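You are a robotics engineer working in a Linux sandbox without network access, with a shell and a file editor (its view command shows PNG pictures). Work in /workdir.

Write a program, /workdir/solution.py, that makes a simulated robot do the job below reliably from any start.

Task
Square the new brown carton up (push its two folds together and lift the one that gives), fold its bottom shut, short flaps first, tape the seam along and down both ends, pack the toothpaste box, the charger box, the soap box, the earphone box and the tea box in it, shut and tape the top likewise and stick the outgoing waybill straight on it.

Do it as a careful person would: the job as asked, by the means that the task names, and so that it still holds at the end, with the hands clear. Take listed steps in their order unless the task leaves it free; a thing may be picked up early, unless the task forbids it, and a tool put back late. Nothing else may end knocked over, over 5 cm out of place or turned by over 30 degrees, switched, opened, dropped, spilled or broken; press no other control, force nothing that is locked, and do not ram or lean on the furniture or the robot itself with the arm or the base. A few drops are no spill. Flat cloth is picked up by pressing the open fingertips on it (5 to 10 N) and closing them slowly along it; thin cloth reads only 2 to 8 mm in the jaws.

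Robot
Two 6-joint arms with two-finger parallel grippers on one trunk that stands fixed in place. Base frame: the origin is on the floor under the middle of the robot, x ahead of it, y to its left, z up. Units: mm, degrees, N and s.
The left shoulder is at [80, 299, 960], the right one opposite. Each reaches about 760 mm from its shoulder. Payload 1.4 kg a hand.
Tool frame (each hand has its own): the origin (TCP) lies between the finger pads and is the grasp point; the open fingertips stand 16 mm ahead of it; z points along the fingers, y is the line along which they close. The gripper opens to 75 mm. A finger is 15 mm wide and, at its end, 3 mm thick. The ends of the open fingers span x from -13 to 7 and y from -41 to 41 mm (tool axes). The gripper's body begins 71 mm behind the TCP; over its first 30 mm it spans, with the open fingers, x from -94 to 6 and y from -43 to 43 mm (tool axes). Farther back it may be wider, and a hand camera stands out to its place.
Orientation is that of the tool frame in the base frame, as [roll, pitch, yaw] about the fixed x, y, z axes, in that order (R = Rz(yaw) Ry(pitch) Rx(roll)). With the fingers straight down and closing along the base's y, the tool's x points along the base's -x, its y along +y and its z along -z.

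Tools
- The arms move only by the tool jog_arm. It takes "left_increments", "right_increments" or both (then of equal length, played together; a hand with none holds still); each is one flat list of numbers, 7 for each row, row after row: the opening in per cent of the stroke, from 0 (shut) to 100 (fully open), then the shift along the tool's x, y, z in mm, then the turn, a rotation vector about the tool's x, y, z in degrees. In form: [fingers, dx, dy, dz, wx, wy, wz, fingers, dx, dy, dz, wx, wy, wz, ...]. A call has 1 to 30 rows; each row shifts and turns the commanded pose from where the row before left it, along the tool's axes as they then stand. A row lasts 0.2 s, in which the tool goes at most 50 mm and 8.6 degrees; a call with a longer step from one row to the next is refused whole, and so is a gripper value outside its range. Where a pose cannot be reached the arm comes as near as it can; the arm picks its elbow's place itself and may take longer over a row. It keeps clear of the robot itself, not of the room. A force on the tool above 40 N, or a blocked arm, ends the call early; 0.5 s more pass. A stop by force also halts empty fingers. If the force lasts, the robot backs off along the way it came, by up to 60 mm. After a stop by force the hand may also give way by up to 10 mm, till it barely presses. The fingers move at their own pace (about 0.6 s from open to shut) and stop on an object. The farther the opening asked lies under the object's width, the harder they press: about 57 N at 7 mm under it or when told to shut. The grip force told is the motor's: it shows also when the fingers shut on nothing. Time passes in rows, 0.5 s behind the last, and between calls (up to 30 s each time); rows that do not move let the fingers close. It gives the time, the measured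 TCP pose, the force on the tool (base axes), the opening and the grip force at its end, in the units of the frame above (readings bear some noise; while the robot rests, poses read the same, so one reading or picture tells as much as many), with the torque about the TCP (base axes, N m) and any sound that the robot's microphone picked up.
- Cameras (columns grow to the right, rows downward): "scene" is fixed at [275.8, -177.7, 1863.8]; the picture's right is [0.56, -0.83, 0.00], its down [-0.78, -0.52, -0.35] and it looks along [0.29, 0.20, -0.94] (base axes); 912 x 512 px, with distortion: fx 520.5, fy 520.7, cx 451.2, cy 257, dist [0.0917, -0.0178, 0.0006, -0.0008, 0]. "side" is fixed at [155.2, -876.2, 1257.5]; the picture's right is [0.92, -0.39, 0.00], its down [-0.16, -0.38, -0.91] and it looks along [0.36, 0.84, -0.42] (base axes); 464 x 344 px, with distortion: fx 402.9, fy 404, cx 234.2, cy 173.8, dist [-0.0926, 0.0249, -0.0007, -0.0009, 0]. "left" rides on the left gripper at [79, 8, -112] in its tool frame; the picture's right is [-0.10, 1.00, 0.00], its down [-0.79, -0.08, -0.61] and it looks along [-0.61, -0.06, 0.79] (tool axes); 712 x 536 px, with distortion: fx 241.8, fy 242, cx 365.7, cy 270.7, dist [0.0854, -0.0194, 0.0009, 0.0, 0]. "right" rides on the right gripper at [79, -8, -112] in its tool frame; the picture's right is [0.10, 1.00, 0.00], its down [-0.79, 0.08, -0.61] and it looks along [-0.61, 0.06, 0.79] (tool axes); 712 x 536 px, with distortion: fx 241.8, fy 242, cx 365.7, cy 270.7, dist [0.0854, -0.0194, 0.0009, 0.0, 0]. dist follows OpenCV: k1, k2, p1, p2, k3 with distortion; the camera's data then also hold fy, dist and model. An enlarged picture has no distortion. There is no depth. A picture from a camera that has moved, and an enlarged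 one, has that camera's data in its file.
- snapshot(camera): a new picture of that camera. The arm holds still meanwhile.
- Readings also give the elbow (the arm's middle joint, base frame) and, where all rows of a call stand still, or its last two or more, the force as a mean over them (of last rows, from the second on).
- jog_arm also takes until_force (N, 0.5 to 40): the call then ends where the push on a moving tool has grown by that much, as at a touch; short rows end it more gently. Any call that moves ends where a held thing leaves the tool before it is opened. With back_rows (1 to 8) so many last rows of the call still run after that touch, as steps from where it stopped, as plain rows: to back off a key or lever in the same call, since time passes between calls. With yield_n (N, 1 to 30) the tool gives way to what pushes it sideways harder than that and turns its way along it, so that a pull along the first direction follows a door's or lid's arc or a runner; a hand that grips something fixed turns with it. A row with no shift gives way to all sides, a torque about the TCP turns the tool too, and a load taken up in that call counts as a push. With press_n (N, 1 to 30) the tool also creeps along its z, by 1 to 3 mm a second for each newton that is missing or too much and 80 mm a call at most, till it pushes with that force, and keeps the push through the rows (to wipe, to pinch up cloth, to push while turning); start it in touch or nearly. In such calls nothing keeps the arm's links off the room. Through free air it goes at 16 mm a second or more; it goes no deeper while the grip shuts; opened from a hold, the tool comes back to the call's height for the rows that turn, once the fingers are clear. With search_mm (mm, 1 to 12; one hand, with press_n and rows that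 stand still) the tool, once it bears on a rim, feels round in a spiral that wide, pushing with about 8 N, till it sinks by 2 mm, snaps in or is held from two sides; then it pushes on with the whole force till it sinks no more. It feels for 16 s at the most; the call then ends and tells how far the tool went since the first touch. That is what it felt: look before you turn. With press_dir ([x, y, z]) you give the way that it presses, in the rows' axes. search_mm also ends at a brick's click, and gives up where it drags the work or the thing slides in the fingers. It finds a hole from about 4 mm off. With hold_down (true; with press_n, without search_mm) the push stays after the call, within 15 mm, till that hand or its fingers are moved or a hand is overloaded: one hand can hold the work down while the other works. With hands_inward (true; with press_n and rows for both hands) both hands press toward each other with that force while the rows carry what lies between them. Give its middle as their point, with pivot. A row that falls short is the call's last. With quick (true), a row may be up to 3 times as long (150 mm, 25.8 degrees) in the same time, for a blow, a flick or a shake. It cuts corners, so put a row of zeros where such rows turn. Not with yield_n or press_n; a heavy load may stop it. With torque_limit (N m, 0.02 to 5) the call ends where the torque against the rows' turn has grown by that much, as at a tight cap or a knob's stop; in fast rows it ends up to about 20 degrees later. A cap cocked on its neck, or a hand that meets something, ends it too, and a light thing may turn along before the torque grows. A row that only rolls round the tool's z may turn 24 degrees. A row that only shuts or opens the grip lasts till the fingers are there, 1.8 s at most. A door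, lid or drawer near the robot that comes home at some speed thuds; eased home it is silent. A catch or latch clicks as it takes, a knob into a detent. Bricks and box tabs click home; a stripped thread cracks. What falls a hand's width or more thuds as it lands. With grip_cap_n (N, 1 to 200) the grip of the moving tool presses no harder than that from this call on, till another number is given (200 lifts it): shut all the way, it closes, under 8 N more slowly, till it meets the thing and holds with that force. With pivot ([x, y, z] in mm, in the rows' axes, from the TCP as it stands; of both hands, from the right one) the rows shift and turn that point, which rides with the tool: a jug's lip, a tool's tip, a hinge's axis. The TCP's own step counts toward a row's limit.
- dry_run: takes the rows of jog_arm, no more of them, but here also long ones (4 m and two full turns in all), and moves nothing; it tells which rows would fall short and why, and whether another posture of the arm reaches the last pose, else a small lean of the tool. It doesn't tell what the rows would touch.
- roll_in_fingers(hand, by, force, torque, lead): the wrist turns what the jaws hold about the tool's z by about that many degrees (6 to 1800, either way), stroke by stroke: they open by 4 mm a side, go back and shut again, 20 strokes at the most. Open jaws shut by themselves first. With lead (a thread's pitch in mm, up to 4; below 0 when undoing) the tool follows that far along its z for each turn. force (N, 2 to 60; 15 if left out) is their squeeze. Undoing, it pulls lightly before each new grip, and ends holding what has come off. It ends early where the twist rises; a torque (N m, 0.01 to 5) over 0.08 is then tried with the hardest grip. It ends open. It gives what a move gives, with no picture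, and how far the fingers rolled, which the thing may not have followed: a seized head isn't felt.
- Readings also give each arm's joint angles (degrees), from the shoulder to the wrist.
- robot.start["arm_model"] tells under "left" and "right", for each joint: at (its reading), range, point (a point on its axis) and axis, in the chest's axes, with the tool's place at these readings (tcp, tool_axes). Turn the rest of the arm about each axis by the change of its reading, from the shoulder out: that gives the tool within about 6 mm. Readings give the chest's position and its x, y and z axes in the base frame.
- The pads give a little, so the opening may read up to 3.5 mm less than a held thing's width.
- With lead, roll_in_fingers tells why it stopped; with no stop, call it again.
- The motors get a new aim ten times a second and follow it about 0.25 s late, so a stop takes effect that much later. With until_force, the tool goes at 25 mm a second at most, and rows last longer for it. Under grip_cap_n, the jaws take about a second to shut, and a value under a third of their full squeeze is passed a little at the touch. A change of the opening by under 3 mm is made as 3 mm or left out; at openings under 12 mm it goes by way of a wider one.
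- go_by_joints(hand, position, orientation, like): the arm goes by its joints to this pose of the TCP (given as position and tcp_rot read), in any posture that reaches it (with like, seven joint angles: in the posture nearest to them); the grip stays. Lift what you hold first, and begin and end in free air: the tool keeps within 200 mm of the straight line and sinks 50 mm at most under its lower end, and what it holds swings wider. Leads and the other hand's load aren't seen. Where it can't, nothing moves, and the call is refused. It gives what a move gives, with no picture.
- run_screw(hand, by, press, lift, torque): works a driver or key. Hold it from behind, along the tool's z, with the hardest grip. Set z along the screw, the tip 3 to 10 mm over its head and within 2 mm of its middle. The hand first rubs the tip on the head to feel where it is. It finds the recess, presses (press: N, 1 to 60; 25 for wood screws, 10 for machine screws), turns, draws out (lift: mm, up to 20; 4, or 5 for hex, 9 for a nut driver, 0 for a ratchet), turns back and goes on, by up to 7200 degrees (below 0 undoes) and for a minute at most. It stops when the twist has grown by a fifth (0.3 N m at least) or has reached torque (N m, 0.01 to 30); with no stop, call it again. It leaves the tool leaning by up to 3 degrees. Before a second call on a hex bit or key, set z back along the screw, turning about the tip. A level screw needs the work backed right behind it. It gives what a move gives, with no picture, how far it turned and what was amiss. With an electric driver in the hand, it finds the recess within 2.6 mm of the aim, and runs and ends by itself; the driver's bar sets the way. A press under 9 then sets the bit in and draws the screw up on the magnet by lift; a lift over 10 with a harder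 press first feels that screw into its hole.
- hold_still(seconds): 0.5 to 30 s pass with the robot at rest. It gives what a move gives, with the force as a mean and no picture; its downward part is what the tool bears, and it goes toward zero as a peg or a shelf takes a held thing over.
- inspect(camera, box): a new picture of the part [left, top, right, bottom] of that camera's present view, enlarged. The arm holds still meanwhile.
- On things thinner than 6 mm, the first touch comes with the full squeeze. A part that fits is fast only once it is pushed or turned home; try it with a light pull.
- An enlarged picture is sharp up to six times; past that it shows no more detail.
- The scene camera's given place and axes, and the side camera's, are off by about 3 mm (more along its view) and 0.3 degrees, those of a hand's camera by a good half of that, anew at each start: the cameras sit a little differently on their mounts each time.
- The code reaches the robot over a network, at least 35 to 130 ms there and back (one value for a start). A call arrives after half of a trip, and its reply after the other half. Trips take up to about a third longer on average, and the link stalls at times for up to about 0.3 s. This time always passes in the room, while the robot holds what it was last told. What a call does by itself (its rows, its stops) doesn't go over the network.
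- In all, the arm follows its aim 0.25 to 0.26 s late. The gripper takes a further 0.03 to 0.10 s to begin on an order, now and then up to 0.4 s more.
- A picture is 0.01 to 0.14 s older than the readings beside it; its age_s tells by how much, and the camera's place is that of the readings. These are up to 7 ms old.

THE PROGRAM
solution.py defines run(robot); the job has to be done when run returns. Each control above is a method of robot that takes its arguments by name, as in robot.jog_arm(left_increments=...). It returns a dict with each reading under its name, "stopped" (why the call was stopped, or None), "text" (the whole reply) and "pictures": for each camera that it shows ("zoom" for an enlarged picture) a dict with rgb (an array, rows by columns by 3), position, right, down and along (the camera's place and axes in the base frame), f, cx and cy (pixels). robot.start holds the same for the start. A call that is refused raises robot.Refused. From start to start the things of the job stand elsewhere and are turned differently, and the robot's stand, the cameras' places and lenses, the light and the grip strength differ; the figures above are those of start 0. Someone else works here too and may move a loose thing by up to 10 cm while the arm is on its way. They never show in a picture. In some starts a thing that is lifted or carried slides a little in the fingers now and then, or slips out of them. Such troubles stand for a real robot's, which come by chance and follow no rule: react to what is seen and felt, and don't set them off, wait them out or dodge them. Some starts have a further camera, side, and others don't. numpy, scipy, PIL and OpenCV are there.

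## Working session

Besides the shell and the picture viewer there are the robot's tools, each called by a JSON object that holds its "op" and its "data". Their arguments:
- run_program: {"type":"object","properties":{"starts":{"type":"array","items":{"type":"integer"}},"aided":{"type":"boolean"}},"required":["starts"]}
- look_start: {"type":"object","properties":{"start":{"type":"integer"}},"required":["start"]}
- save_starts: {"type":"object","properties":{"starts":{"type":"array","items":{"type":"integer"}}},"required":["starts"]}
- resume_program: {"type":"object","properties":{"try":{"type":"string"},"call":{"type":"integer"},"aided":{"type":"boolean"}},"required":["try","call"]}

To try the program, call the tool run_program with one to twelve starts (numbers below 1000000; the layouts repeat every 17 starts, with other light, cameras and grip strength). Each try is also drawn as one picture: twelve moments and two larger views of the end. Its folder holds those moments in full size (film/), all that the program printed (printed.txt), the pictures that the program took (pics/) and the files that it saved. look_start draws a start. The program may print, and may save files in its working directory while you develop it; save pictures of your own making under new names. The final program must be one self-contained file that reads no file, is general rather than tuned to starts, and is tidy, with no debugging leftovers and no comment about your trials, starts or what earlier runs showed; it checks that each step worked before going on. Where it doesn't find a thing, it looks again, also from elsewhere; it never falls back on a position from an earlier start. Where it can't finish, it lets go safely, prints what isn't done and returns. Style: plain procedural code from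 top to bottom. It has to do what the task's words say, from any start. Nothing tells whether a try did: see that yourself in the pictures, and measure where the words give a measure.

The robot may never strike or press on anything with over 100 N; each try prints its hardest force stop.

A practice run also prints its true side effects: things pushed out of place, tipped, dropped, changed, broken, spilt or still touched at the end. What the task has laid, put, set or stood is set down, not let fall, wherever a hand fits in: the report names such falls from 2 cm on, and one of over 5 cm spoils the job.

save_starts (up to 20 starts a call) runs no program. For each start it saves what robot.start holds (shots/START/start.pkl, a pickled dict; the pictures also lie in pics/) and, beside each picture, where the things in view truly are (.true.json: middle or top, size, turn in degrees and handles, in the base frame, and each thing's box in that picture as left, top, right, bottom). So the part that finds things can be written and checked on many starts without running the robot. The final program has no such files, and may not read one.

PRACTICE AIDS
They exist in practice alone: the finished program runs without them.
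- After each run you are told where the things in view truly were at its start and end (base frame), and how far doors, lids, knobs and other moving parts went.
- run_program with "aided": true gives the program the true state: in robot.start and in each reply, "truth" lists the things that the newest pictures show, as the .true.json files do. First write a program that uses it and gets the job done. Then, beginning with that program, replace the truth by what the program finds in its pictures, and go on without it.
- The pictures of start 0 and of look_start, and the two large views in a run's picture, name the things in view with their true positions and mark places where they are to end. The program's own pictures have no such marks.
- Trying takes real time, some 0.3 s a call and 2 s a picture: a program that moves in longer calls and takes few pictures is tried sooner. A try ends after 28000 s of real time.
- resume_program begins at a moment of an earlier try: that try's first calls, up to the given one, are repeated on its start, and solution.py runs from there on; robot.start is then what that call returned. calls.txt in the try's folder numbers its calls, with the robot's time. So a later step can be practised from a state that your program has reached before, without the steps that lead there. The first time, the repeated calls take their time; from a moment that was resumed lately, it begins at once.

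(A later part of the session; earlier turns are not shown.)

```bash
cd /workdir && awk '$1>1005 && $1<1052' runs/155_start1005/trace.txt | cut -c1-200; cat src/e_find.py
```

```text
1009.4 travel<pack_box<attempt l at [ 457 -115 1009] off [4 2 1] give 5 F [-2  3 -2] gap 51.3
1010.3 settle<pack_box<attempt l at [ 455 -119 1006] off [ 1 -2 -2] give 12 F [11 -8  4] gap 51.3
1011.1 settle<pack_box<attempt l at [ 453 -117 1005] off [-1  0 -3] give 15 F [ 6 -4  2] gap 51.3
1011.8 settle<pack_box<attempt l at [ 452 -116 1008] off [-2  2  0] give 16 F [-2  2 -4] gap 51.3
1012.6 settle<pack_box<attempt l at [ 454 -118 1009] off [ 0 -1  1] give 5 F [ 1 -1  0] gap 51.3
1013.9 follow<lower_in<pack_box l at [ 454 -119  987] off [-2  1  1] give 5 F [-4  4 -2] gap 51.3
1015.0 follow<lower_in<pack_box l at [ 457 -121  964] off [-2  1  0] give 4 F [-8  7 -4] gap 51.3
1016.2 follow<lower_in<pack_box l at [ 451 -118  941] off [-4  0 -4] give 16 F [-3  3 -3] gap 51.3
1017.4 follow<lower_in<pack_box l at [ 446 -114  924] off [-5  1 -2] give 13 F [-3  2 -3] gap 51.3
1018.2 settle<lower_in<pack_box l at [ 450 -114  931] off [-1  1  5] give 3 F [-4  3 -2] gap 51.3
1018.9 settle<lower_in<pack_box l at [ 450 -114  925] off [-1  1 -1] give 6 F [-4  3 -2] gap 51.3
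1019.9 follow<lower_in<pack_box l at [ 449 -113  907] off [-2  2 -1] give 6 F [ 2 -2  0] gap 51.3
1020.8 follow<lower_in<pack_box l at [ 448 -113  890] off [-3  2  0] give 7 F [ 3 -2  0] gap 51.3
1021.9 follow<lower_in<pack_box l at [ 449 -114  875] off [-2  2  2] give 9 F [0 0 1] gap 51.3
1022.9 follow<lower_in<pack_box l at [ 449 -114  857] off [-2  1  1] give 8 F [ 2 -2  2] gap 51.3
1023.6 settle<lower_in<pack_box l at [ 450 -115  855] off [-1  0 -1] give 7 F [0 0 2] gap 51.3
1024.8 follow<lower_in<pack_box l at [ 441 -107  830] off [-3  3 -5] give 4 F [-7  4  0] gap 51.3
1025.9 follow<lower_in<pack_box l at [ 439 -106  815] off [ 0 -1  0] give 3 F [-4  5  0] gap 51.3
1027.5 follow<lower_in<pack_box l at [426 -96 794] off [ 1 -2  0] give 3 F [-2  1  0] gap 51.3
1029.0 follow<lower_in<pack_box l at [421 -91 781] off [ 8 -8  7] give 16 F [ 1 -1  0] gap 51.3
1030.1 let_go<pack_box<attempt l at [421 -91 780] off [ 8 -8  7] give 16 F [ 1 -1  1] gap 51.3
1031.7 fingers<let_go<pack_box l at [419 -88 780] off [ 6 -5  6] give 13 F [-3  1  0] gap 61.2
1033.2 follow<shove_on<pack_box l at [417 -87 808] off [ 1  2 -3] give 13 F [ 0  0 -2] gap 61.2
1034.6 follow<shove_on<pack_box l at [ 436 -104  806] off [-1  2 -3] give 8 F [ 5 -4 -1] gap 24.4
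1035.4 settle<shove_on<pack_box l at [ 438 -106  807] off [ 1  0 -2] give 10 F [ 8 -6 -1] gap 24.4
1038.2 follow<shove_on<pack_box l at [430 -98 795] off [ 17 -13  20] give 29 F [0 0 2] gap 24.1
1038.9 follow<shove_on<pack_box l at [ 430 -100  794] off [ 18 -14  19] give 17 F [ 8 -7  2] gap 24.1
1041.2 follow<shove_on<pack_box l at [423 -92 817] off [ 6 -3  6] give 11 F [-2  2  0] gap 24.4
1046.4 follow<pack_box<attempt l at [ 453 -116 1008] off [0 1 0] give 9 F [ 0  1 -3] gap 24.4
1050.2 travel<park<withdraw l at [203 300 999] off [0 0 5] give 7 F [ 4 -2  1] gap 24.4
1051.0 travel<park<withdraw r at [ 206 -301  991] off [ 3 -1 -3] give 5 F [0 0 0] gap 52.5


# ---------------------------------------------------------------- finding the things

def flat_carton(x, y, seam):
    return set_down(carton(np.eye(4), 2.0), (x, y), rot(Z, seam) @ rot(X, -90))


def carton_outline(view, box, leeway):
    """The outline of the brown patches that lie where the carton is expected."""
    expected = np.zeros(view['rgb'].shape[:2], 'u1')
    things = [part for name, T in THINGS.items() for part in bulk(name, T)]
    for blocks, wider, value in ((panels(box), leeway, 1), (things, 8, 0)):
        for middle, turn, half in blocks:
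            pixels = project(view, middle + (CUBE * (half + wider)) @ turn.T)
            if (pixels[:, 0] > -1e4).all():
                cv2.fillConvexPoly(expected, cv2.convexHull(pixels.astype('i4')), value)
    return outline(view, tint(view)[0] - tint(view)[1] > 0.28, is_brown(view) & (expected & beside_arms(view) > 0))


def spot_flat_carton(view):
    """Where the large brown sheet lies, and the heading of its length."""
    points = grid(shift(z=TABLE + 8), np.arange(100, 800, 4), np.arange(-450, 450, 4))
    brown = grow(grow(grow(sample(view, is_brown(view), points) > 0.5, 2), -14), 12)
    for patch in patches(brown, 2500)[:1]:
        (x, y), (a, b), angle = cv2.minAreaRect(points[patch][:, :2].astype('f4'))
        spot = [x, y, (angle + 45) % 90 + 45]
        seen = [carton_outline(view, flat_carton(*spot), 50)]
        spot, gaps = fit(lambda p: ray_gaps(seen, panels(flat_carton(*p))), spot, [50, 50, 10], (25, 8, 3))
        if (np.abs(gaps) < 4).sum() > 70:
            return spot
    return None


def fit_carton(box, views, flaps, corner, leeway):
    """The carton near this one that best explains its outline in these views, and the share of the outline that it explains."""
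    tilt = rot(Z, -seam_heading(box)) @ box['pose'][:3, :3]
    seen = [carton_outline(view, box, leeway + 30) for view in views]
    if len(seen[-1][1]) < 40:
        return 0, box

    def model(values):
        return set_down(with_folds({**box, 'corner': values[3]}, flaps, values[4:]), values[:2], rot(Z, values[2]) @ tilt)

    here, (view, lines) = box['pose'][:3, 3], seen[-1]
    rays, eye = lines @ view_pose(view)[:3, :3].T, view_pose(view)[:3, 3]
    there = np.percentile(eye + rays * (here[2] - eye[2]) / rays[:, 2:], (5, 95), axis=0).mean(0)
    best = 0, box
    for spot, turn in [(here, 0), (there, 0), (there, leeway / 3), (there, -leeway / 3)] + [(here + leeway * way, 0) for way in (X, Y, -X, -Y)]:
        if best[0] < 0.86:
            guess = np.r_[spot[:2], seam_heading(box) + turn, box['corner'], box['flaps'][list(flaps)]]
            values, gaps = fit(lambda p: ray_gaps(seen, panels(model(p))), guess,
                               np.r_[leeway, leeway, leeway / 3, corner, [15] * len(flaps)], (20, 7, 2.5))
            best = max(best, (np.mean(np.abs(gaps) < 3), model(values)), key=lambda found: found[0])
    return best


def find_carton(flaps=(), corner=1.0, leeway=30):
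    """Corrects the carton's place, its corner angle and these flaps.

    While they do not fit its outline, it looks from elsewhere too, and considers the other ways in which it may have come to lie.
    """
    middle = STATE['carton']['pose'][:3, 3]
    for attempt, hands in enumerate(((), (), free_hands()[:1], free_hands())):
        views = []
        for hand in hands:
            views += look_from(hand, middle, (380, 420, 460), surroundings() + [block(middle, 0, [420, 420, 260])], attempt)
            park(hand)
        views.append(look('scene', middle, 280 + 30 * attempt))
        share, box = max((fit_carton(box, views, flaps, corner, leeway + 35 * attempt)
                          for box in [STATE['carton']] + STATE['otherwise'] * (attempt > 0)), key=lambda found: found[0])
        debug('  found', box['pose'][:2, 3].round(), round(seam_heading(box), 1), round(box['corner'], 1), box['flaps'].round(), round(share, 2))
        if share > 0.8 - 0.07 * attempt:
            STATE.update(carton=box, otherwise=[])
            return
    fail('the carton is not to be seen as it should stand')


def carton_moved():
    """Tells whether the carton's outline has left its known place; if so, finds it again with the arms away."""
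    box = STATE['carton']
    seen = carton_outline(look('scene', box['pose'][:3, 3], 280), box, 110)
    debug('  outline', len(seen[1]), np.mean(np.abs(ray_gaps([seen], panels(box))) < 6).round(2) if len(seen[1]) else 0)
    if len(seen[1]) < 25 or np.mean(np.abs(ray_gaps([seen], panels(box))) < 6) > 0.6:
        return False
    debug('again, moved')
    for hand in free_hands():
        relax(hand)
        back_off(hand)
        park(hand)
    find_carton(leeway=80)
    return True


def beside_arms(view):
    """The pixels that no arm covers."""
    clear = np.ones(view['rgb'].shape[:2], 'u1')
    for middles, radii in view['arms']:
        sizes = (radii + 10) * view['lens'][0, 0] / np.linalg.norm(middles - view_pose(view)[:3, 3], axis=1)
        for pixel, size in zip(project(view, middles).astype(int).tolist(), sizes):
            cv2.circle(clear, pixel, int(size), 0, -1)
    return clear


def unhidden(view, points):
    """How much a view counts at each point: nothing where an arm is in the way, little where it looks askew."""
    T = view_pose(view)
    rays = unit(points - T[:3, 3])
    weight = sample(view, beside_arms(view), points) * rays[..., 2] ** 4
    if view['camera'] in HANDS:
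        x, y, z = np.moveaxis(rays @ (T @ inv(view['place']))[:3, :3], -1, 0)
        between = (np.abs(y) < (view['gap'] / 2 - 6) / 160 * np.hypot(x, z)) & (x > -1.3 * z)
        weight *= (x > -0.55 * z) | (np.abs(y) > (view['gap'] / 2 + 24) / 72 * np.abs(x)) | between
    else:
        weight *= points[..., 0] > 190
    return weight


def likeness(views, points, colour):
    """How much the views agree that this colour is seen at each point."""
    total, weights = 0, 0.05
    for view in views:
        weight = unhidden(view, points)
        seen = cv2.GaussianBlur(sample(view, tint(view).transpose(1, 2, 0), points), (0, 0), 1.2)
        spread = np.array([0.07, 0.06, 0.45]) + 0.3 * np.abs(colour)
        total, weights = total + weight * np.exp(-(((seen - colour) / spread) ** 2).sum(2) / 2), weights + weight
    return total / weights


def covers(part, points, margin=0):
    x, y = np.moveaxis(np.abs(points[..., :2] - part['at']), -1, 0)
    length, width = np.array(part['size'][:2]) / 2 + margin
    return np.hypot(x, y) < length if part.get('round') else (x < length) & (y < width)


def vacant(points, name, room):
    """The points that stay this far from the walls and from all things but the one named."""
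    blocks = STATE['walls'] + [part for other, T in THINGS.items() if other != name for part in bulk(other, T)]
    return np.all([(np.abs((points - middle) @ turn) > half + [room, room, 20]).any(2) for middle, turn, half in blocks], 0)


def colour_matches(name, views, middle, reach, yaws):
    """The free places, each with its likeliest headings, where a thing's colours are seen best with bare table round them, and how well."""
    parts = SHAPES[name]
    span = 4 * (max(abs(part['at'][0]) + part['size'][0] // 2 for part in parts) // 4 + 7)
    xs, ys = (np.arange(m - r - span, m + r + span, 4.0) for m, r in zip(middle, reach))
    maps = [likeness(views, grid(shift(z=TABLE + part['size'][2]), xs, ys), part['colour']) for part in parts]
    maps.append(likeness(views, grid(shift(z=TABLE + 15), xs, ys), np.zeros(3)))
    points = grid(shift(z=TABLE + 30), xs, ys)
    shown = 1 - 0.05 / (0.05 + sum(unhidden(view, points) for view in views))
    free = (np.abs(points[..., :2] - middle) <= reach).all(2)
    free &= vacant(points, name, 12) & (np.linalg.norm(points - JOINTS[HANDS[name not in BOXES]][0][0], axis=2) < 740)
    scores = []
    for yaw in yaws:
        local = grid(pose(np.zeros(3), rot(Z, -yaw)), *[np.arange(-span, span + 1, 4)] * 2)
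        masks = [covers(part, local, -4) & ~np.any([covers(top, local) for top in parts[k + 1:]] + [local[..., 2] > 0], 0)
                 for k, part in enumerate(parts)]
        masks.append(np.any([covers(part, local, 24) for part in parts], 0) & ~np.any([covers(part, local, 8) for part in parts], 0))
        means = [cv2.filter2D(image, -1, mask / mask.sum()) / (cv2.filter2D(shown, -1, mask / mask.sum()) + 0.1) ** 0.75
                 for image, mask in zip(maps, masks)]
        scores.append(free * np.prod(np.maximum(means, 0), 0) ** (1 / len(means)))
    scores, found = np.array(scores).reshape(len(yaws), -1), []
    points = points.reshape(-1, 3) - 30 * Z
    for _ in range(3):
        near = np.linalg.norm(points - points[np.argmax(scores.max(0))], axis=1) < 50
        there = scores * near
        found += [(there[k].max(), pose(points[np.argmax(there[k])], rot(Z, yaws[k]))) for k in np.argsort(-there.max(1))[:6]]
        scores -= there
    return found


def rim(part):
    """Points along the edge of a part's top, and the directions that lead outward there."""
    length, width, height = part['size']
    if part.get('round'):
        outward = np.array([rot(Z, angle) @ X for angle in range(0, 360, 10)])
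        points = outward * length / 2
    else:
        sides = [(s * X, Y, length, width) for s in (-1, 1)] + [(s * Y, X, width, length) for s in (-1, 1)]
        outward = np.repeat([side[0] for side in sides], 12, 0)
        points = np.array([out * far / 2 + t * along * wide for out, along, far, wide in sides for t in np.linspace(-0.44, 0.44, 12)])
    return points + [*part['at'], height], outward


NUDGES = [np.array([pose([step * x, step * y, 0], rot(Z, turn * w)) for x in range(-reach, reach + 1) for y in range(-reach, reach + 1) for w in range(-3, 4)])
          for step, turn, reach in ((2.5, 2.5, 6), (1.2, 1.2, 3), (0.5, 0.5, 3))]


def sharpen(parts, T, views):
    """Shifts and turns a pose until the edges of the parts' tops lie on edges in the pictures. Tells also how well they do."""
    points, outward = map(np.concatenate, zip(*map(rim, parts)))
    weights = np.array([unhidden(view, xf(T, points)[None])[0] for view in views])
    weights *= weights.mean(1, keepdims=True) ** 2
    weights /= weights.sum(0) + 0.1 * weights.max() + 1e-9
    shown = weights.sum(0).reshape(-1, 12).mean(1)
    for nudges, across in zip(NUDGES, (2.4, 1.6, 1.2)):
        tries = T @ nudges
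        sides = [(points + s * across * outward) @ tries[:, :3, :3].transpose(0, 2, 1) + tries[:, None, :3, 3] for s in (-1, 1)]
        edges = np.zeros(sides[0].shape[:2])
        for view, weight in zip(views, weights):
            if weight.mean() > 0.05:
                inside, outside = (sample(view, tint(view).transpose(1, 2, 0), side) for side in sides)
                edges += np.tanh(np.linalg.norm((inside - outside) * [6, 6, 2.5], axis=2)) * weight
        scores = np.sqrt(edges.reshape(len(tries), -1, 12).mean(2) * shown).mean(1) ** 2 / (shown.mean() + 0.05) ** 1.6
        T = tries[np.argmax(scores)]
    return scores.max(), T


def search(name, views, middle, reach, yaws):
    """The pose at which a thing's colours and edges are seen best, and how well."""
    matches = colour_matches(name, views, middle, reach, yaws)
    found = [(colour, *sharpen(SHAPES[name], T, views)) for colour, T in matches if colour >= 0.6 * matches[0][0]]
    colour, edges, T = max(found, key=lambda match: match[0] * match[1] ** 2)
    STATE['parts'] = colour, edges
    return np.sqrt(colour * edges), T


def printed(part, points):
    """How much ink lies on a box's top at these points: its name in two rows, and a stripe along one edge."""
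    _, upper, lower = part['ink']
    x, y = 2 * np.abs(points[..., 0]), points[..., 1] / part['size'][1]
    return 0.7 * ((x < upper) & (np.abs(y - 0.16) < 0.16) | (x < lower) & (np.abs(y + 0.19) < 0.07)) + (y < -0.39)


def match_print(name, view, T, reach, turns, step):
    """How well a box's print is seen at best within reach of T, and at which pose."""
    part = SHAPES[name][0]
    span = int(np.hypot(*part['size'][:2]) / 2 / step) + 1
    shifts, inner, outer = (step * np.arange(-n, n + 1) for n in (int(reach / step), span, int(reach / step) + span))
    points = grid(T @ shift(z=part['size'][2]), outer, outer)
    red, blue, light = sample(view, tint(view).transpose(1, 2, 0), points).transpose(2, 0, 1)
    strokes = cv2.morphologyEx(part['ink'][0] * (light + (red + blue) / 3), cv2.MORPH_TOPHAT, disc(int(7 / step)))
    shown = (unhidden(view, points) > 0.003) & vacant(points, name, -6)
    image = shown * cv2.GaussianBlur(np.sqrt(strokes + 0.03), (0, 0), 1.8 / step)
    hue = shown * np.exp(-((red - part['colour'][0]) ** 2 + (blue - part['colour'][1]) ** 2) / 0.08)
    best = -1, T
    for turn in turns:
        local = grid(pose(np.zeros(3), rot(Z, -turn)), inner, inner)
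        mask = covers(part, local, -1).astype('f4')
        ink = mask * cv2.GaussianBlur(printed(part, local).astype('f4'), (0, 0), 1.8 / step)
        sums = [cv2.matchTemplate(a.astype('f4'), b, cv2.TM_CCORR) / mask.sum() for a, b in (
            (shown, mask), (image, mask), (image ** 2, mask), (shown, ink), (shown, ink ** 2), (image, ink), (hue, mask))]
        seen, seen_square, inked, inked_square, both, hued = np.array(sums[1:]) / (sums[0] + 1e-3)
        scores = (both - seen * inked) / np.sqrt((seen_square - seen ** 2 + 0.0005) * (inked_square - inked ** 2 + 0.002))
        scores *= np.clip(0.5 + 1.5 * hued, 0, 1) * np.sqrt(np.clip(sums[0] / 0.9, 0, 1))
        i, j = np.unravel_index(np.argmax(scores), scores.shape)
        if scores[i, j] > best[0]:
            best = scores[i, j], T @ pose([shifts[i], shifts[j], 0], rot(Z, turn))
    return best


def search_table(name, views):
    return search(name, views, (STATE['front'] + 270, 0), (300, 620), range(-90, 90, 12) if name in BOXES else range(-120, 121, 12))


def search_print(name, views):
    """Where on the boxes' side of the table a box's print is seen best. Unlike its colour, that shows in a shadow too."""
    middle = pose([STATE['front'] + 270, STATE['left'] - 330, TABLE])
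    return max((match_print(name, view, middle, 330, range(0, 360, 8), 2.5) for view in views), key=lambda match: match[0])


def unknown_things(near):
    """What the arms keep clear of while they do not know what stands on the table."""
    return ROOM + [ANYTHING, block([near + 500, 0, TABLE], 0, [500, 3000, 560]),
                   block([500, 650, 1000], 0, [1500, 300, 1000]), block([100, 500, 1021], 0, [300, 110, 50])]


def calibrate(views, spot):
    """Finds the errors of the arms and of the scene camera with which all views agree on the flat carton."""
    def gaps(values):
        STATE['scene error'], ARM['left']['errors'], ARM['right']['errors'] = np.split(values[3:], [6, 18])
        return ray_gaps(seen, panels(flat_carton(*values[:3])))

    start = np.r_[spot, np.zeros(30)]
    leeway = np.r_[30, 30, 5, [3] * 3, [0.3] * 3, ([1.0] * 6 + [2.5] * 3 + [2, 2, 3]) * 2]
    seen = [carton_outline(view, flat_carton(*spot), 45) for view in views]
    values, left = fit(gaps, start, leeway, (25, 8, 3, 1.5))
    if np.median(np.abs(left)) > 3:
        fail('the cameras do not agree on where the carton lies')
    for hand in HANDS:
        ARM[hand]['aim'] = tool_pose(hand, ARM[hand]['q'])
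    return values[:3]


def find_room(views):
    """Finds the table's front edge, the wall with the door on the left, and the card that stands behind the carton."""
    xs, ys = np.arange(100, 1100, 4), np.arange(-500, 700, 4)
    points = grid(shift(z=TABLE), xs, ys)
    bare = grow(grow(likeness(views, points, np.zeros(3)) > 0.3, -2), 2)
    front = xs[np.argmax(bare.sum(1) > 40)]
    left = ys[::-1][np.argmax(bare[(xs > front) & (xs < front + 600)].sum(0)[::-1] > 25)]
    STATE.update(front=front, left=left)
    STATE['walls'] = [block([500, left + 150, 1000], 0, [1500, 300, 1000]), block([front - 130, left, 1021], 0, [260, 120, 50])]
    x, y = STATE['carton']['pose'][:2, 3]
    solid = grow(grow(~bare & (points[..., 0] > x + 200) & (np.abs(points[..., 1] - y) < 420), -12), 12)
    foot = np.c_[xs[np.argmax(solid, 0)], ys][solid.any(0)]
    near, slope = np.median(foot[np.abs(foot[:, 1] - y) < 100, 0]), 0
    (near, slope), gaps = fit(lambda p: foot[:, 0] - p[0] - p[1] * (foot[:, 1] - y), [near, slope], [100, 0.3], (20, 6))
    foot = foot[np.abs(gaps) < 15]
    card = pose(np.r_[(foot[0] + foot[-1]) / 2, TABLE], rot(Z, -np.degrees(np.arctan(slope))) @ rot(Y, 30))
    STATE['walls'].append((xf(card, [50, 0, 170]), card[:3, :3], np.array([50, np.linalg.norm(foot[-1] - foot[0]) / 2 + 10, 170])))


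def tour(hand, middle, blocks):
    """Pictures of the flat carton from postures that differ as much as they can."""
    poses, q = viewpoints(hand, middle, (280, 330, 400), blocks)
    chosen = [int(np.argmax(margin(q)))]
    for _ in range(6):
        chosen.append(int(np.argmax(np.linalg.norm((q[:, None] - q[chosen]) * [2, 1.5, 1.5, 1, 1, 0.6], axis=2).min(1))))
    views = []
    for k in sorted(chosen, key=lambda k: q[k, 5]):
        travel(hand, poses[k], blocks)
        views.append(look(hand))
    return views


def look_from(hand, target, distances, blocks, choice=0):
    """A picture of the target from as straight above as the arm easily gets, or from a lesser choice of place."""
    poses, q = viewpoints(hand, target, distances, blocks)
    if len(poses) == 0:
        return []
    steep = -(poses[:, :3, :3] @ SIGHT)[:, 2]
    order = np.argsort(np.abs(q - ARM[hand]['q']).max(1) / 300 - steep - np.minimum(margin(q), 25) / 200)
    travel(hand, poses[order[7 * choice % len(order)]], blocks)
    return [look(hand)]


def look_round(views, blocks):
    """Adds pictures from the hands of those parts of the table that the arms hid from the scene camera."""
    points = grid(shift(z=TABLE + 35), STATE['front'] + np.arange(-20, 460, 10), np.arange(-540, STATE['left'] - 30, 10))
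    tried = np.zeros(points.shape[:2], bool)
    for _ in range(7):
        unseen = (np.max([unhidden(view, points) for view in views], 0) < 0.5) & ~tried
        depth = cv2.distanceTransform(np.pad(unseen, 1).astype('u1'), cv2.DIST_L2, 3)[1:-1, 1:-1]
        if depth.max() < 2.9:
            break
        target = points.reshape(-1, 3)[np.argmax(depth)]
        tried |= np.linalg.norm(points - target, axis=2) < 50
        views += look_from(HANDS[int(target[1] < 0)], target, (340, 290), blocks + [ANYTHING])


def survey():
    """Calibrates arms and cameras on the flat carton, and finds everything on the table."""
    for hand in HANDS:
        travel(hand, PARKED[hand], unknown_things(330), 100)
    for _ in range(3):
        whole = look('scene')
        spot = spot_flat_carton(whole)
        if spot is not None:
            break
    else:
        fail('the flat carton is not to be seen')
    blocks, middle = unknown_things(spot[0]), np.r_[spot[:2], TABLE]
    close, wide = [look('scene', middle, 240)], [whole]
    for hand in HANDS:
        close += tour(hand, middle, blocks)
        travel(hand, PARKED[hand], blocks)
    STATE['carton'] = flat_carton(*calibrate(close, spot))
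    find_room(wide + close)
    look_round(wide, ROOM + STATE['walls'])
    find_room(wide + close)
    scores = {}
    for name in sorted(SHAPES, key=lambda name: name == 'charger box'):
        scores[name], THINGS[name] = search_table(name, wide)
    debug('survey', *[round(score, 2) for score in scores.values()])
    for name in SHAPES:
        if scores[name] < 0.5:
            find_thing(name, HANDS[name not in BOXES])
    for hand in HANDS:
        park(hand)
```

```bash
cd /workdir && grep -E "push_flap|fold_pinching" runs/156_start1106/trace.txt | cut -c1-260 | tail -26; cat src/d_see.py | head -70
```

```text
383.9 travel<bring<fold_pinching l at [ 404   34 1017] off [ 1  0 -1] give 5 F [-2  3 -1] gap 44.5 dq [ 0  1 -1  0  0  0]
384.7 settle<bring<fold_pinching r at [ 518 -159  972] off [-1 -1 -1] give 6 F [6 3 2] gap 0.0 dq [ 0 -2  2  0 -1  0]
385.4 settle<bring<fold_pinching r at [ 515 -157  969] off [-4  1 -3] give 6 F [-1 -1 -2] gap 0.0 dq [ 0 -2  2 -1 -1  0]
386.2 settle<bring<fold_pinching r at [ 517 -158  971] off [-2  0 -1] give 7 F [1 0 0] gap 0.0 dq [ 0 -2  1 -1  0  0]
386.9 settle<bring<fold_pinching r at [ 519 -159  971] off [ 0 -1 -1] give 2 F [-7 -1 -4] gap 0.0 dq [ 0  0  1 -1  0  0]
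388.4 follow<fold_pinching<fold_right_flap l at [402  34 973] off [-1  0  0] give 7 F [1 1 2] gap 44.5 dq [ 0  1  0 -1  0  0]
390.2 fingers<fold_pinching<fold_right_flap l at [402  34 973] off [-1  0  0] give 7 F [0 0 2] gap 2.6 dq [ 0  1  1 -1  0  0]
391.4 follow<fold_pinching<fold_right_flap l at [401  35 972] off [-1  0 -1] give 37 F [ 2 -1  8] gap 2.6 dq [0 2 2 3 0 0]
392.7 follow<push_flap<fold_pinching r at [ 500 -143  981] off [-3  0  0] give 5 F [6 0 1] gap 0.0 dq [ 0 -1  1 -1 -1  0]
394.1 follow<push_flap<fold_pinching r at [ 455 -114  960] off [-16   1 -11] give 33 F [11 -2  3] gap 0.0 dq [ 2 -1  2  3 -5  1] | l at [401  32 973] off [-2 -3  0] give 15 F [-8  5  5] gap 2.6 dq [ 0  2  1 -4  0  0]
395.1 follow<push_flap<fold_pinching r at [ 453 -111  957] off [-10  -3  -5] give 27 F [-5 -6 -1] gap 0.0 dq [ 1  1  1  2 -3  1] | l at [402  34 973] off [-1 -1 -1] give 14 F [-4  3  8] gap 2.6 dq [ 0  2  1 -3  0  0]
396.2 follow<push_flap<fold_pinching r at [ 448 -105  943] off [-8 -2 -6] give 14 F [ 7 -1  5] gap 0.0 dq [ 1 -1  2 -1 -2  1] | l at [402  34 972] off [-1  0 -1] give 19 F [-3  1 10] gap 2.6 dq [ 0  2  1 -1  0  0]
397.3 follow<push_flap<fold_pinching r at [ 449 -104  942] off [-3 -4  5] give 18 F [-3 -4  3] gap 0.0 dq [ 1  2  1 -2 -1  0] | l at [403  35 972] off [ 0  1 -1] give 26 F [-3  2  7] gap 2.6 dq [0 2 1 1 0 0]
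398.1 follow<push_flap<fold_pinching r at [ 453 -101  922] off [ 2 -3 -3] give 14 F [-7 -3  2] gap 0.0 dq [ 0  2  0 -2  1  0] | l at [403  36 972] off [ 0  2 -1] give 35 F [ 2 -1  8] gap 2.6 dq [0 2 2 3 0 0]
399.1 follow<push_flap<fold_pinching r at [ 457 -103  909] off [ 5 -4 -6] give 16 F [3 2 6] gap 0.0 dq [ 0  1  1 -3  1 -1] | l at [403  37 972] off [ 0  2 -2] give 44 F [0 0 8] gap 2.6 dq [0 2 2 5 0 0]
400.2 follow<push_flap<fold_pinching r at [ 461 -106  905] off [ 7 -5  2] give 20 F [1 3 5] gap 0.0 dq [-1  1  1 -4  1 -1] | l at [403  37 971] off [ 0  2 -2] give 53 F [1 1 6] gap 2.6 dq [0 2 2 7 0 0]
401.1 follow<push_flap<fold_pinching r at [ 465 -103  904] off [12 -2  1] give 16 F [2 3 6] gap 0.0 dq [-1  2  1 -2  0 -1] | l at [403  37 971] off [ 0  2 -2] give 53 F [-3  2  5] gap 2.6 dq [0 2 2 7 0 0]
401.9 follow<push_flap<fold_pinching r at [463 -99 903] off [10  1  0] give 15 F [-3  1  3] gap 0.0 dq [-1  1  1 -1  1  0] | l at [403  37 971] off [ 0  2 -2] give 52 F [-2  3  6] gap 2.6 dq [0 3 2 7 0 0]
403.0 follow<push_flap<fold_pinching r at [ 467 -103  899] off [9 2 7] give 16 F [-8 -1  2] gap 0.0 dq [-1  1  0 -1  2  0] | l at [402  36 971] off [-1  1 -2] give 60 F [1 1 7] gap 2.6 dq [0 3 2 9 0 0]
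403.9 follow<push_flap<fold_pinching r at [ 464 -103  898] off [7 1 6] give 18 F [1 1 3] gap 0.0 dq [-1  1  1  0  2  0] | l at [402  36 971] off [-1  1 -2] give 59 F [-2  3  5] gap 2.6 dq [0 3 1 9 0 0]
404.9 follow<push_flap<fold_pinching r at [ 465 -112  880] off [ 2 -3 -2] give 19 F [2 3 4] gap 0.0 dq [-1  1  1 -2  3  0] | l at [401  36 970] off [-2  1 -3] give 65 F [-3  2  5] gap 2.6 dq [0 3 2 9 0 0]
405.8 follow<push_flap<fold_pinching r at [ 468 -115  876] off [ 1 -3 -2] give 18 F [-8  0  0] gap 0.0 dq [-1  1  0 -3  2 -1] | l at [401  36 970] off [-2  1 -3] give 67 F [-2  2  7] gap 2.6 dq [ 0  3  2 10  0  0]
421.6 follow<fold_pinching<fold_right_flap r at [ 468 -113 1002] off [-1  1 -2] give 6 F [4 2 2] gap 0.0 dq [ 0 -1  1 -1 -1  0] | l at [404  30 973] off [ 1 -4  0] give 6 F [-2  3  1] gap 2.6 dq [ 0  1  0 -1  0  0]
422.5 follow<fold_pinching<fold_right_flap l at [403  33 974] off [ 1 -1  0] give 5 F [ 4 -3  6] gap 2.6 dq [ 0  0  1 -1  0 -1]
424.0 fingers<fold_pinching<fold_right_flap l at [403  33 973] off [ 0 -2  0] give 5 F [ 0 -1  3] gap 22.6 dq [ 0  0  1 -1  0 -1]
425.6 follow<fold_pinching<fold_right_flap l at [ 383   52 1023] off [-1  2  0] give 5 F [-2  0 -3] gap 22.6 dq [ 0  0 -1  1  0  0]


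# ---------------------------------------------------------------- pictures

CAMERA_AT = np.array([79.0, 0, -112])
SIGHT = unit(np.array([-0.26, 0, 1]))


def take_view(camera, picture):
    place = pose(picture['position'], np.array([picture['right'], picture['down'], picture['along']]).T)
    lens = np.array([[picture['f'], 0, picture['cx']], [0, picture.get('fy', picture['f']), picture['cy']], [0, 0, 1]])
    view = dict(camera=camera, rgb=picture['rgb'], lens=lens, dist=np.array(picture.get('dist', np.zeros(5)), float), place=place,
                arms=[as_obstacle(hand, joints(hand), finger_gap(hand), ARM[hand]['held']) for hand in HANDS if hand != camera])
    if camera in HANDS:
        view.update(q=joints(camera), gap=finger_gap(camera), place=inv(reading(camera)) @ place)
    return view


def look(camera, point=None, radius=200):
    """A new picture; enlarged about a point, if one is given."""
    robot, whole = STATE['robot'], STATE['whole'].get(camera)
    if camera in HANDS:
        wait(0.6)
    if point is not None and whole is not None:
        whole = {**whole, 'q': joints(camera)} if camera in HANDS else whole
        size = np.array(whole['rgb'].shape[1::-1])
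        half = radius * whole['lens'][0, 0] / np.linalg.norm(view_pose(whole)[:3, 3] - point) * size / size[1]
        middle = np.clip(project(whole, point)[0], half, size - half)
        if (half < size / 2).all():
            box = np.r_[middle - half, middle + half].astype(int).tolist()
            return take_view(camera, note(robot.inspect(camera=camera, box=box))['pictures']['zoom'])
    STATE['whole'][camera] = take_view(camera, note(robot.snapshot(camera=camera))['pictures'][camera])
    return STATE['whole'][camera]


def view_pose(view):
    if view['camera'] in HANDS:
        return tool_pose(view['camera'], view['q']) @ pose(ARM[view['camera']]['errors'][9:]) @ view['place']
    error = STATE['scene error']
    return pose(view['place'][:3, 3] + error[:3], from_vector(error[3:]) @ view['place'][:3, :3])


def project(view, points):
    """The pixels at which points are seen; far outside the picture for those that lie beside or behind the camera."""
    x, y, z = xf(inv(view_pose(view)), np.reshape(points, (-1, 3))).T
    ahead = z > 0.5 * np.hypot(x, y)
    x, y = x / np.where(ahead, z, 1e9), y / np.where(ahead, z, 1e9)
    r, (k1, k2, p1, p2, _) = x * x + y * y, view['dist']
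    grow = 1 + k1 * r + k2 * r * r
    flat = np.c_[x * grow + 2 * p1 * x * y + p2 * (r + 2 * x * x), y * grow + 2 * p2 * x * y + p1 * (r + 2 * y * y), np.ones(len(x))]
    return np.where(ahead[:, None], flat @ view['lens'][:2].T, -1e4)


def sight_lines(view, pixels):
    """The directions, in the camera's axes, in which these pixels look."""
    if len(pixels) == 0:
        return np.zeros((0, 3))
    flat = cv2.undistortPoints(np.array(pixels, float).reshape(-1, 1, 2), view['lens'], view['dist'])[:, 0]
    return unit(np.c_[flat, np.ones(len(flat))])


def sample(view, image, points, outside=0):
    """What an image that goes with this view shows at points in space, laid out in rows and columns."""
    pixels = project(view, points).reshape(points.shape[:2] + (2,)).astype('f4')
    return cv2.remap(image.astype('f4'), pixels, None, cv2.INTER_LINEAR, borderValue=(outside,) * 3)


def grid(frame, xs, ys):
    return xf(frame, np.stack(np.meshgrid(xs, ys, [0.0], indexing='ij'), -1)[:, :, 0])
```

```bash
cd /workdir && grep -l "blocked" runs/1[2-5]*/log.txt | tr '\n' ' '; echo; grep -B1 "was blocked" runs/155_start1106/log.txt | grep -v "^again\|^--" | cut -c1-150; grep -B2 CUT runs/155_start1106/trace.txt | grep push_flap | cut -c1-200; grep -h "^flap 1 146" runs/1[2-5]*/log.txt | awk '{print $(NF-1)}' | sort -n | uniq -c | tr '\n' ' '
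```

```text
runs/129_start83/log.txt runs/129_start86/log.txt runs/139_start91/log.txt runs/155_start1005/log.txt runs/155_start1106/log.txt 
flap 1 140 th 92.4 [407 -70 876] az 140 xz -0 Z [  0   0 100] fl [ 92 142   0   0] [-1  2 -4] [ 3 -2  0] give 66 18
cut short: 8 stopped in row 1 (left hand): the arm was blocked; the commanded pose is now the measured one
flap 1 140 th 90.8 [ 458 -104  876] az 146 xz -0 Z [  0   0 100] fl [ 92 139   0   0] [-3  3 -3] [ 7 -3  6] give 69 10
cut short: 8 stopped in row 1 (left hand): the arm was blocked; the commanded pose is now the measured one
flap 1 127 th 87.5 [ 470 -108  878] az 145 xz -2 Z [ -1   1 100] fl [ 92 131   0   1] [-1  1 -4] [ 6 -2  4] give 74 10
cut short: 12 stopped in row 1 (left hand): the arm was blocked; the commanded pose is now the measured one
flap 1 127 th 88.9 [ 487 -115  876] az 146 xz -0 Z [  0   0 100] fl [ 92 128   0   0] [-1  1 -2] [ 7 -2  6] give 68 19
cut short: 10 stopped in row 1 (left hand): the arm was blocked; the commanded pose is now the measured one
flap 1 127 th 89.0 [ 497 -119  876] az 145 xz -0 Z [  0   0 100] fl [ 92 124   0   0] [-1  1 -5] [ 4 -3  7] give 68 12
cut short: 12 stopped in row 1 (left hand): the arm was blocked; the commanded pose is now the measured one
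cut short: 4 ['left hand out of reach, approached as far as the arm can: row 13 (row 13: joint 4 at its end (1 is at the shoulder); short by 5.0 mm an
Stopped: stopped in row 1 (left hand): the arm was blocked; the commanded pose is now the measured one. Not done: fold the right bottom flap; fold the
405.1 follow<push_flap<fold_pinching r at [ 462 -106  895] off [ 5 -1  3] give 14 F [-6 -1  2] gap 0.0 | l at [402  36 970] off [-1  2 -4] give 59 F [1 0 4] gap 2.6
406.2 follow<push_flap<fold_pinching r at [ 466 -111  882] off [ 3 -2  0] give 18 F [0 3 3] gap 0.0 | l at [402  36 969] off [-1  2 -4] give 66 F [1 0 5] gap 2.6
407.6 follow<push_flap<fold_pinching r at [ 464 -110  880] off [0 0 0] give 0 F [0 0 0] gap 0.0 | l at [409  31 977] off [0 0 0] give 0 F [ 0  0 -1] gap 2.6 CUT
460.7 follow<push_flap<fold_pinching r at [ 520 -138  893] off [ 5 -3  2] give 15 F [2 1 2] gap 0.0 | l at [445  -1 972] off [-2  2 -2] give 63 F [ 1 -1  4] gap 2.6
461.6 follow<push_flap<fold_pinching r at [ 529 -142  887] off [ 7 -3  6] give 10 F [-13  -2  -1] gap 0.0 | l at [444   0 971] off [-3  3 -3] give 69 F [2 0 4] gap 2.6
462.9 follow<push_flap<fold_pinching r at [ 527 -140  887] off [0 0 0] give 0 F [-1  0  0] gap 0.0 | l at [447  -2 976] off [0 0 0] give 0 F [1 0 0] gap 2.6 CUT
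507.3 follow<push_flap<fold_pinching r at [ 533 -142  900] off [ 7 -4  0] give 10 F [6 3 4] gap 0.0 | l at [462  -8 974] off [-1  1 -3] give 67 F [ 2 -2  5] gap 2.6
508.5 follow<push_flap<fold_pinching r at [ 537 -144  894] off [ 6 -2  4] give 10 F [-7 -1  2] gap 0.0 | l at [462  -9 973] off [-1  1 -4] give 74 F [ 4 -3  4] gap 2.6
509.9 follow<push_flap<fold_pinching r at [ 543 -149  891] off [0 0 0] give 0 F [-1  1  0] gap 0.0 | l at [465 -10 978] off [0 0 0] give 0 F [1 1 0] gap 2.6 CUT
555.9 follow<push_flap<fold_pinching r at [ 555 -150  897] off [ 7 -3  8] give 15 F [-6 -1  2] gap 0.0 | l at [477 -15 974] off [-2  0 -2] give 68 F [ 5 -3  7] gap 2.6
556.8 follow<push_flap<fold_pinching r at [ 554 -149  895] off [ 7 -2  6] give 19 F [4 2 4] gap 0.0 | l at [477 -14 974] off [-1  1 -2] give 68 F [ 3 -3  6] gap 2.6
558.4 follow<push_flap<fold_pinching r at [ 558 -152  889] off [0 0 0] give 0 F [0 0 0] gap 0.0 | l at [479 -15 977] off [0 0 0] give 0 F [0 1 0] gap 2.6 CUT
604.2 follow<push_flap<fold_pinching r at [ 559 -154  900] off [ 6 -5  1] give 7 F [-9 -4 -1] gap 0.0 | l at [488 -19 972] off [-1  1 -5] give 61 F [ 2 -1  4] gap 2.6
605.0 follow<push_flap<fold_pinching r at [ 561 -156  896] off [ 4 -3  7] give 12 F [-10  -2   0] gap 0.0 | l at [488 -19 972] off [-1  1 -5] give 68 F [1 0 6] gap 2.6
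606.4 follow<push_flap<fold_pinching r at [ 568 -162  891] off [0 0 0] give 0 F [0 1 1] gap 0.0 | l at [490 -20 974] off [0 0 0] give 0 F [ 1  1 -1] gap 2.6 CUT
      1 49       1 54       1 55       1 57       3 58       4 59       4 61       9 62       2 63       3 64       3 65       3 66       3 67       5 68       4 69       1 70       3 71       2 75 
```

```bash
cd /workdir && for r in 129_start83 129_start86 139_start91 155_start1005; do echo == $r; grep -B2 "cut short.*blocked" runs/$r/log.txt | cut -c1-170 | head -8; grep -B2 CUT runs/$r/trace.txt | cut -c1-200 | head -8; done
```

```text
== 129_start83
hold the carton 35 11
press on the label 42 74
cut short: 19 stopped in row 11 (right hand): the arm was blocked (hand on something outside); the commanded pose is now the measured one
1670.2 settle<bring<rub_label r at [371 -55 888] off [-1  1  0] give 2 F [-2 -1  1] gap 0.0
1671.0 settle<bring<rub_label r at [373 -55 889] off [1 1 1] give 6 F [-2  0  1] gap 0.0
1674.5 follow<rub_label<attempt r at [382 -52 874] off [0 0 0] give 0 F [1 1 0] gap 0.0 CUT
== 129_start86
flap 1 127 th 92.4 [383 -66 876] az 144 xz -0 Z [  0   0 100] fl [ 92 134   0   0] [-1  2 -2] [16 -1  3] give 61 20
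flap 1 127 th 92.4 [383 -66 876] az 144 xz -0 Z [  0   0 100] fl [ 92 134   0   0] [-1  2 -2] [10 -2 -2] give 60 15
cut short: 6 stopped in row 2 (left hand): the arm was blocked; the commanded pose is now the measured one
431.3 follow<push_flap<fold_pinching r at [454 -97 894] off [16 -1  3] give 20 F [1 2 4] gap 0.0 | l at [372  40 971] off [-1  2 -2] give 61 F [ 6 -4  7] gap 2.6
432.5 follow<push_flap<fold_pinching r at [448 -98 890] off [10 -2 -2] give 15 F [0 2 3] gap 0.0 | l at [372  40 971] off [-1  2 -2] give 60 F [ 2 -1  6] gap 2.6
434.4 follow<push_flap<fold_pinching r at [443 -98 885] off [0 0 0] give 0 F [0 0 2] gap 0.0 | l at [378  37 977] off [0 0 0] give 0 F [0 0 0] gap 2.6 CUT
== 139_start91
hold the carton 35 11
press on the label 42 72
cut short: 13 stopped in row 11 (right hand): the arm was blocked (hand on something outside); the commanded pose is now the measured one
1734.0 settle<bring<rub_label l at [468  46 888] off [0 0 0] give 10 F [ 6 -2  0] gap 0.0 | r at [380 -55 889] off [1 1 1] give 3 F [-2 -2  2] gap 0.0
1734.8 settle<bring<rub_label r at [378 -55 888] off [0 1 0] give 7 F [2 1 1] gap 0.0
1738.1 follow<rub_label<attempt r at [384 -49 868] off [0 0 0] give 0 F [-1  0  0] gap 0.0 CUT
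== 155_start1005
fold a flap 8 9
   apart [18, 7]
cut short: 35 stopped in row 4 (left hand): the arm was blocked (hand on something outside); the commanded pose is now the measured one
905.3 settle<reach_round<pick l at [647 395 764] off [4 1 3] give 14 F [1 2 1] gap 75.1
908.3 fingers<pick<bring_near l at [647 394 768] off [4 0 6] give 17 F [-8 -1  1] gap 53.9
910.7 follow<pick<bring_near l at [644 392 824] off [0 0 0] give 0 F [-2  0  0] gap 0.0 CUT
--
1591.1 settle<fold_pressing<fold_long_flaps r at [ 340 -149  884] off [ 0  1 -1] give 7 F [-1 -1 -3] gap 74.8
1592.3 follow<push_flap<fold_pressing r at [ 375 -108  910] off [ 1  0 -3] give 2 F [-4 -2  0] gap 74.8
1594.2 follow<push_flap<fold_pressing r at [396 -79 891] off [0 0 0] give 0 F [-2 -3  2] gap 74.8 | l at [445 -40 887] off [0 0 0] give 0 F [1 1 1] gap 75.1 CUT
```

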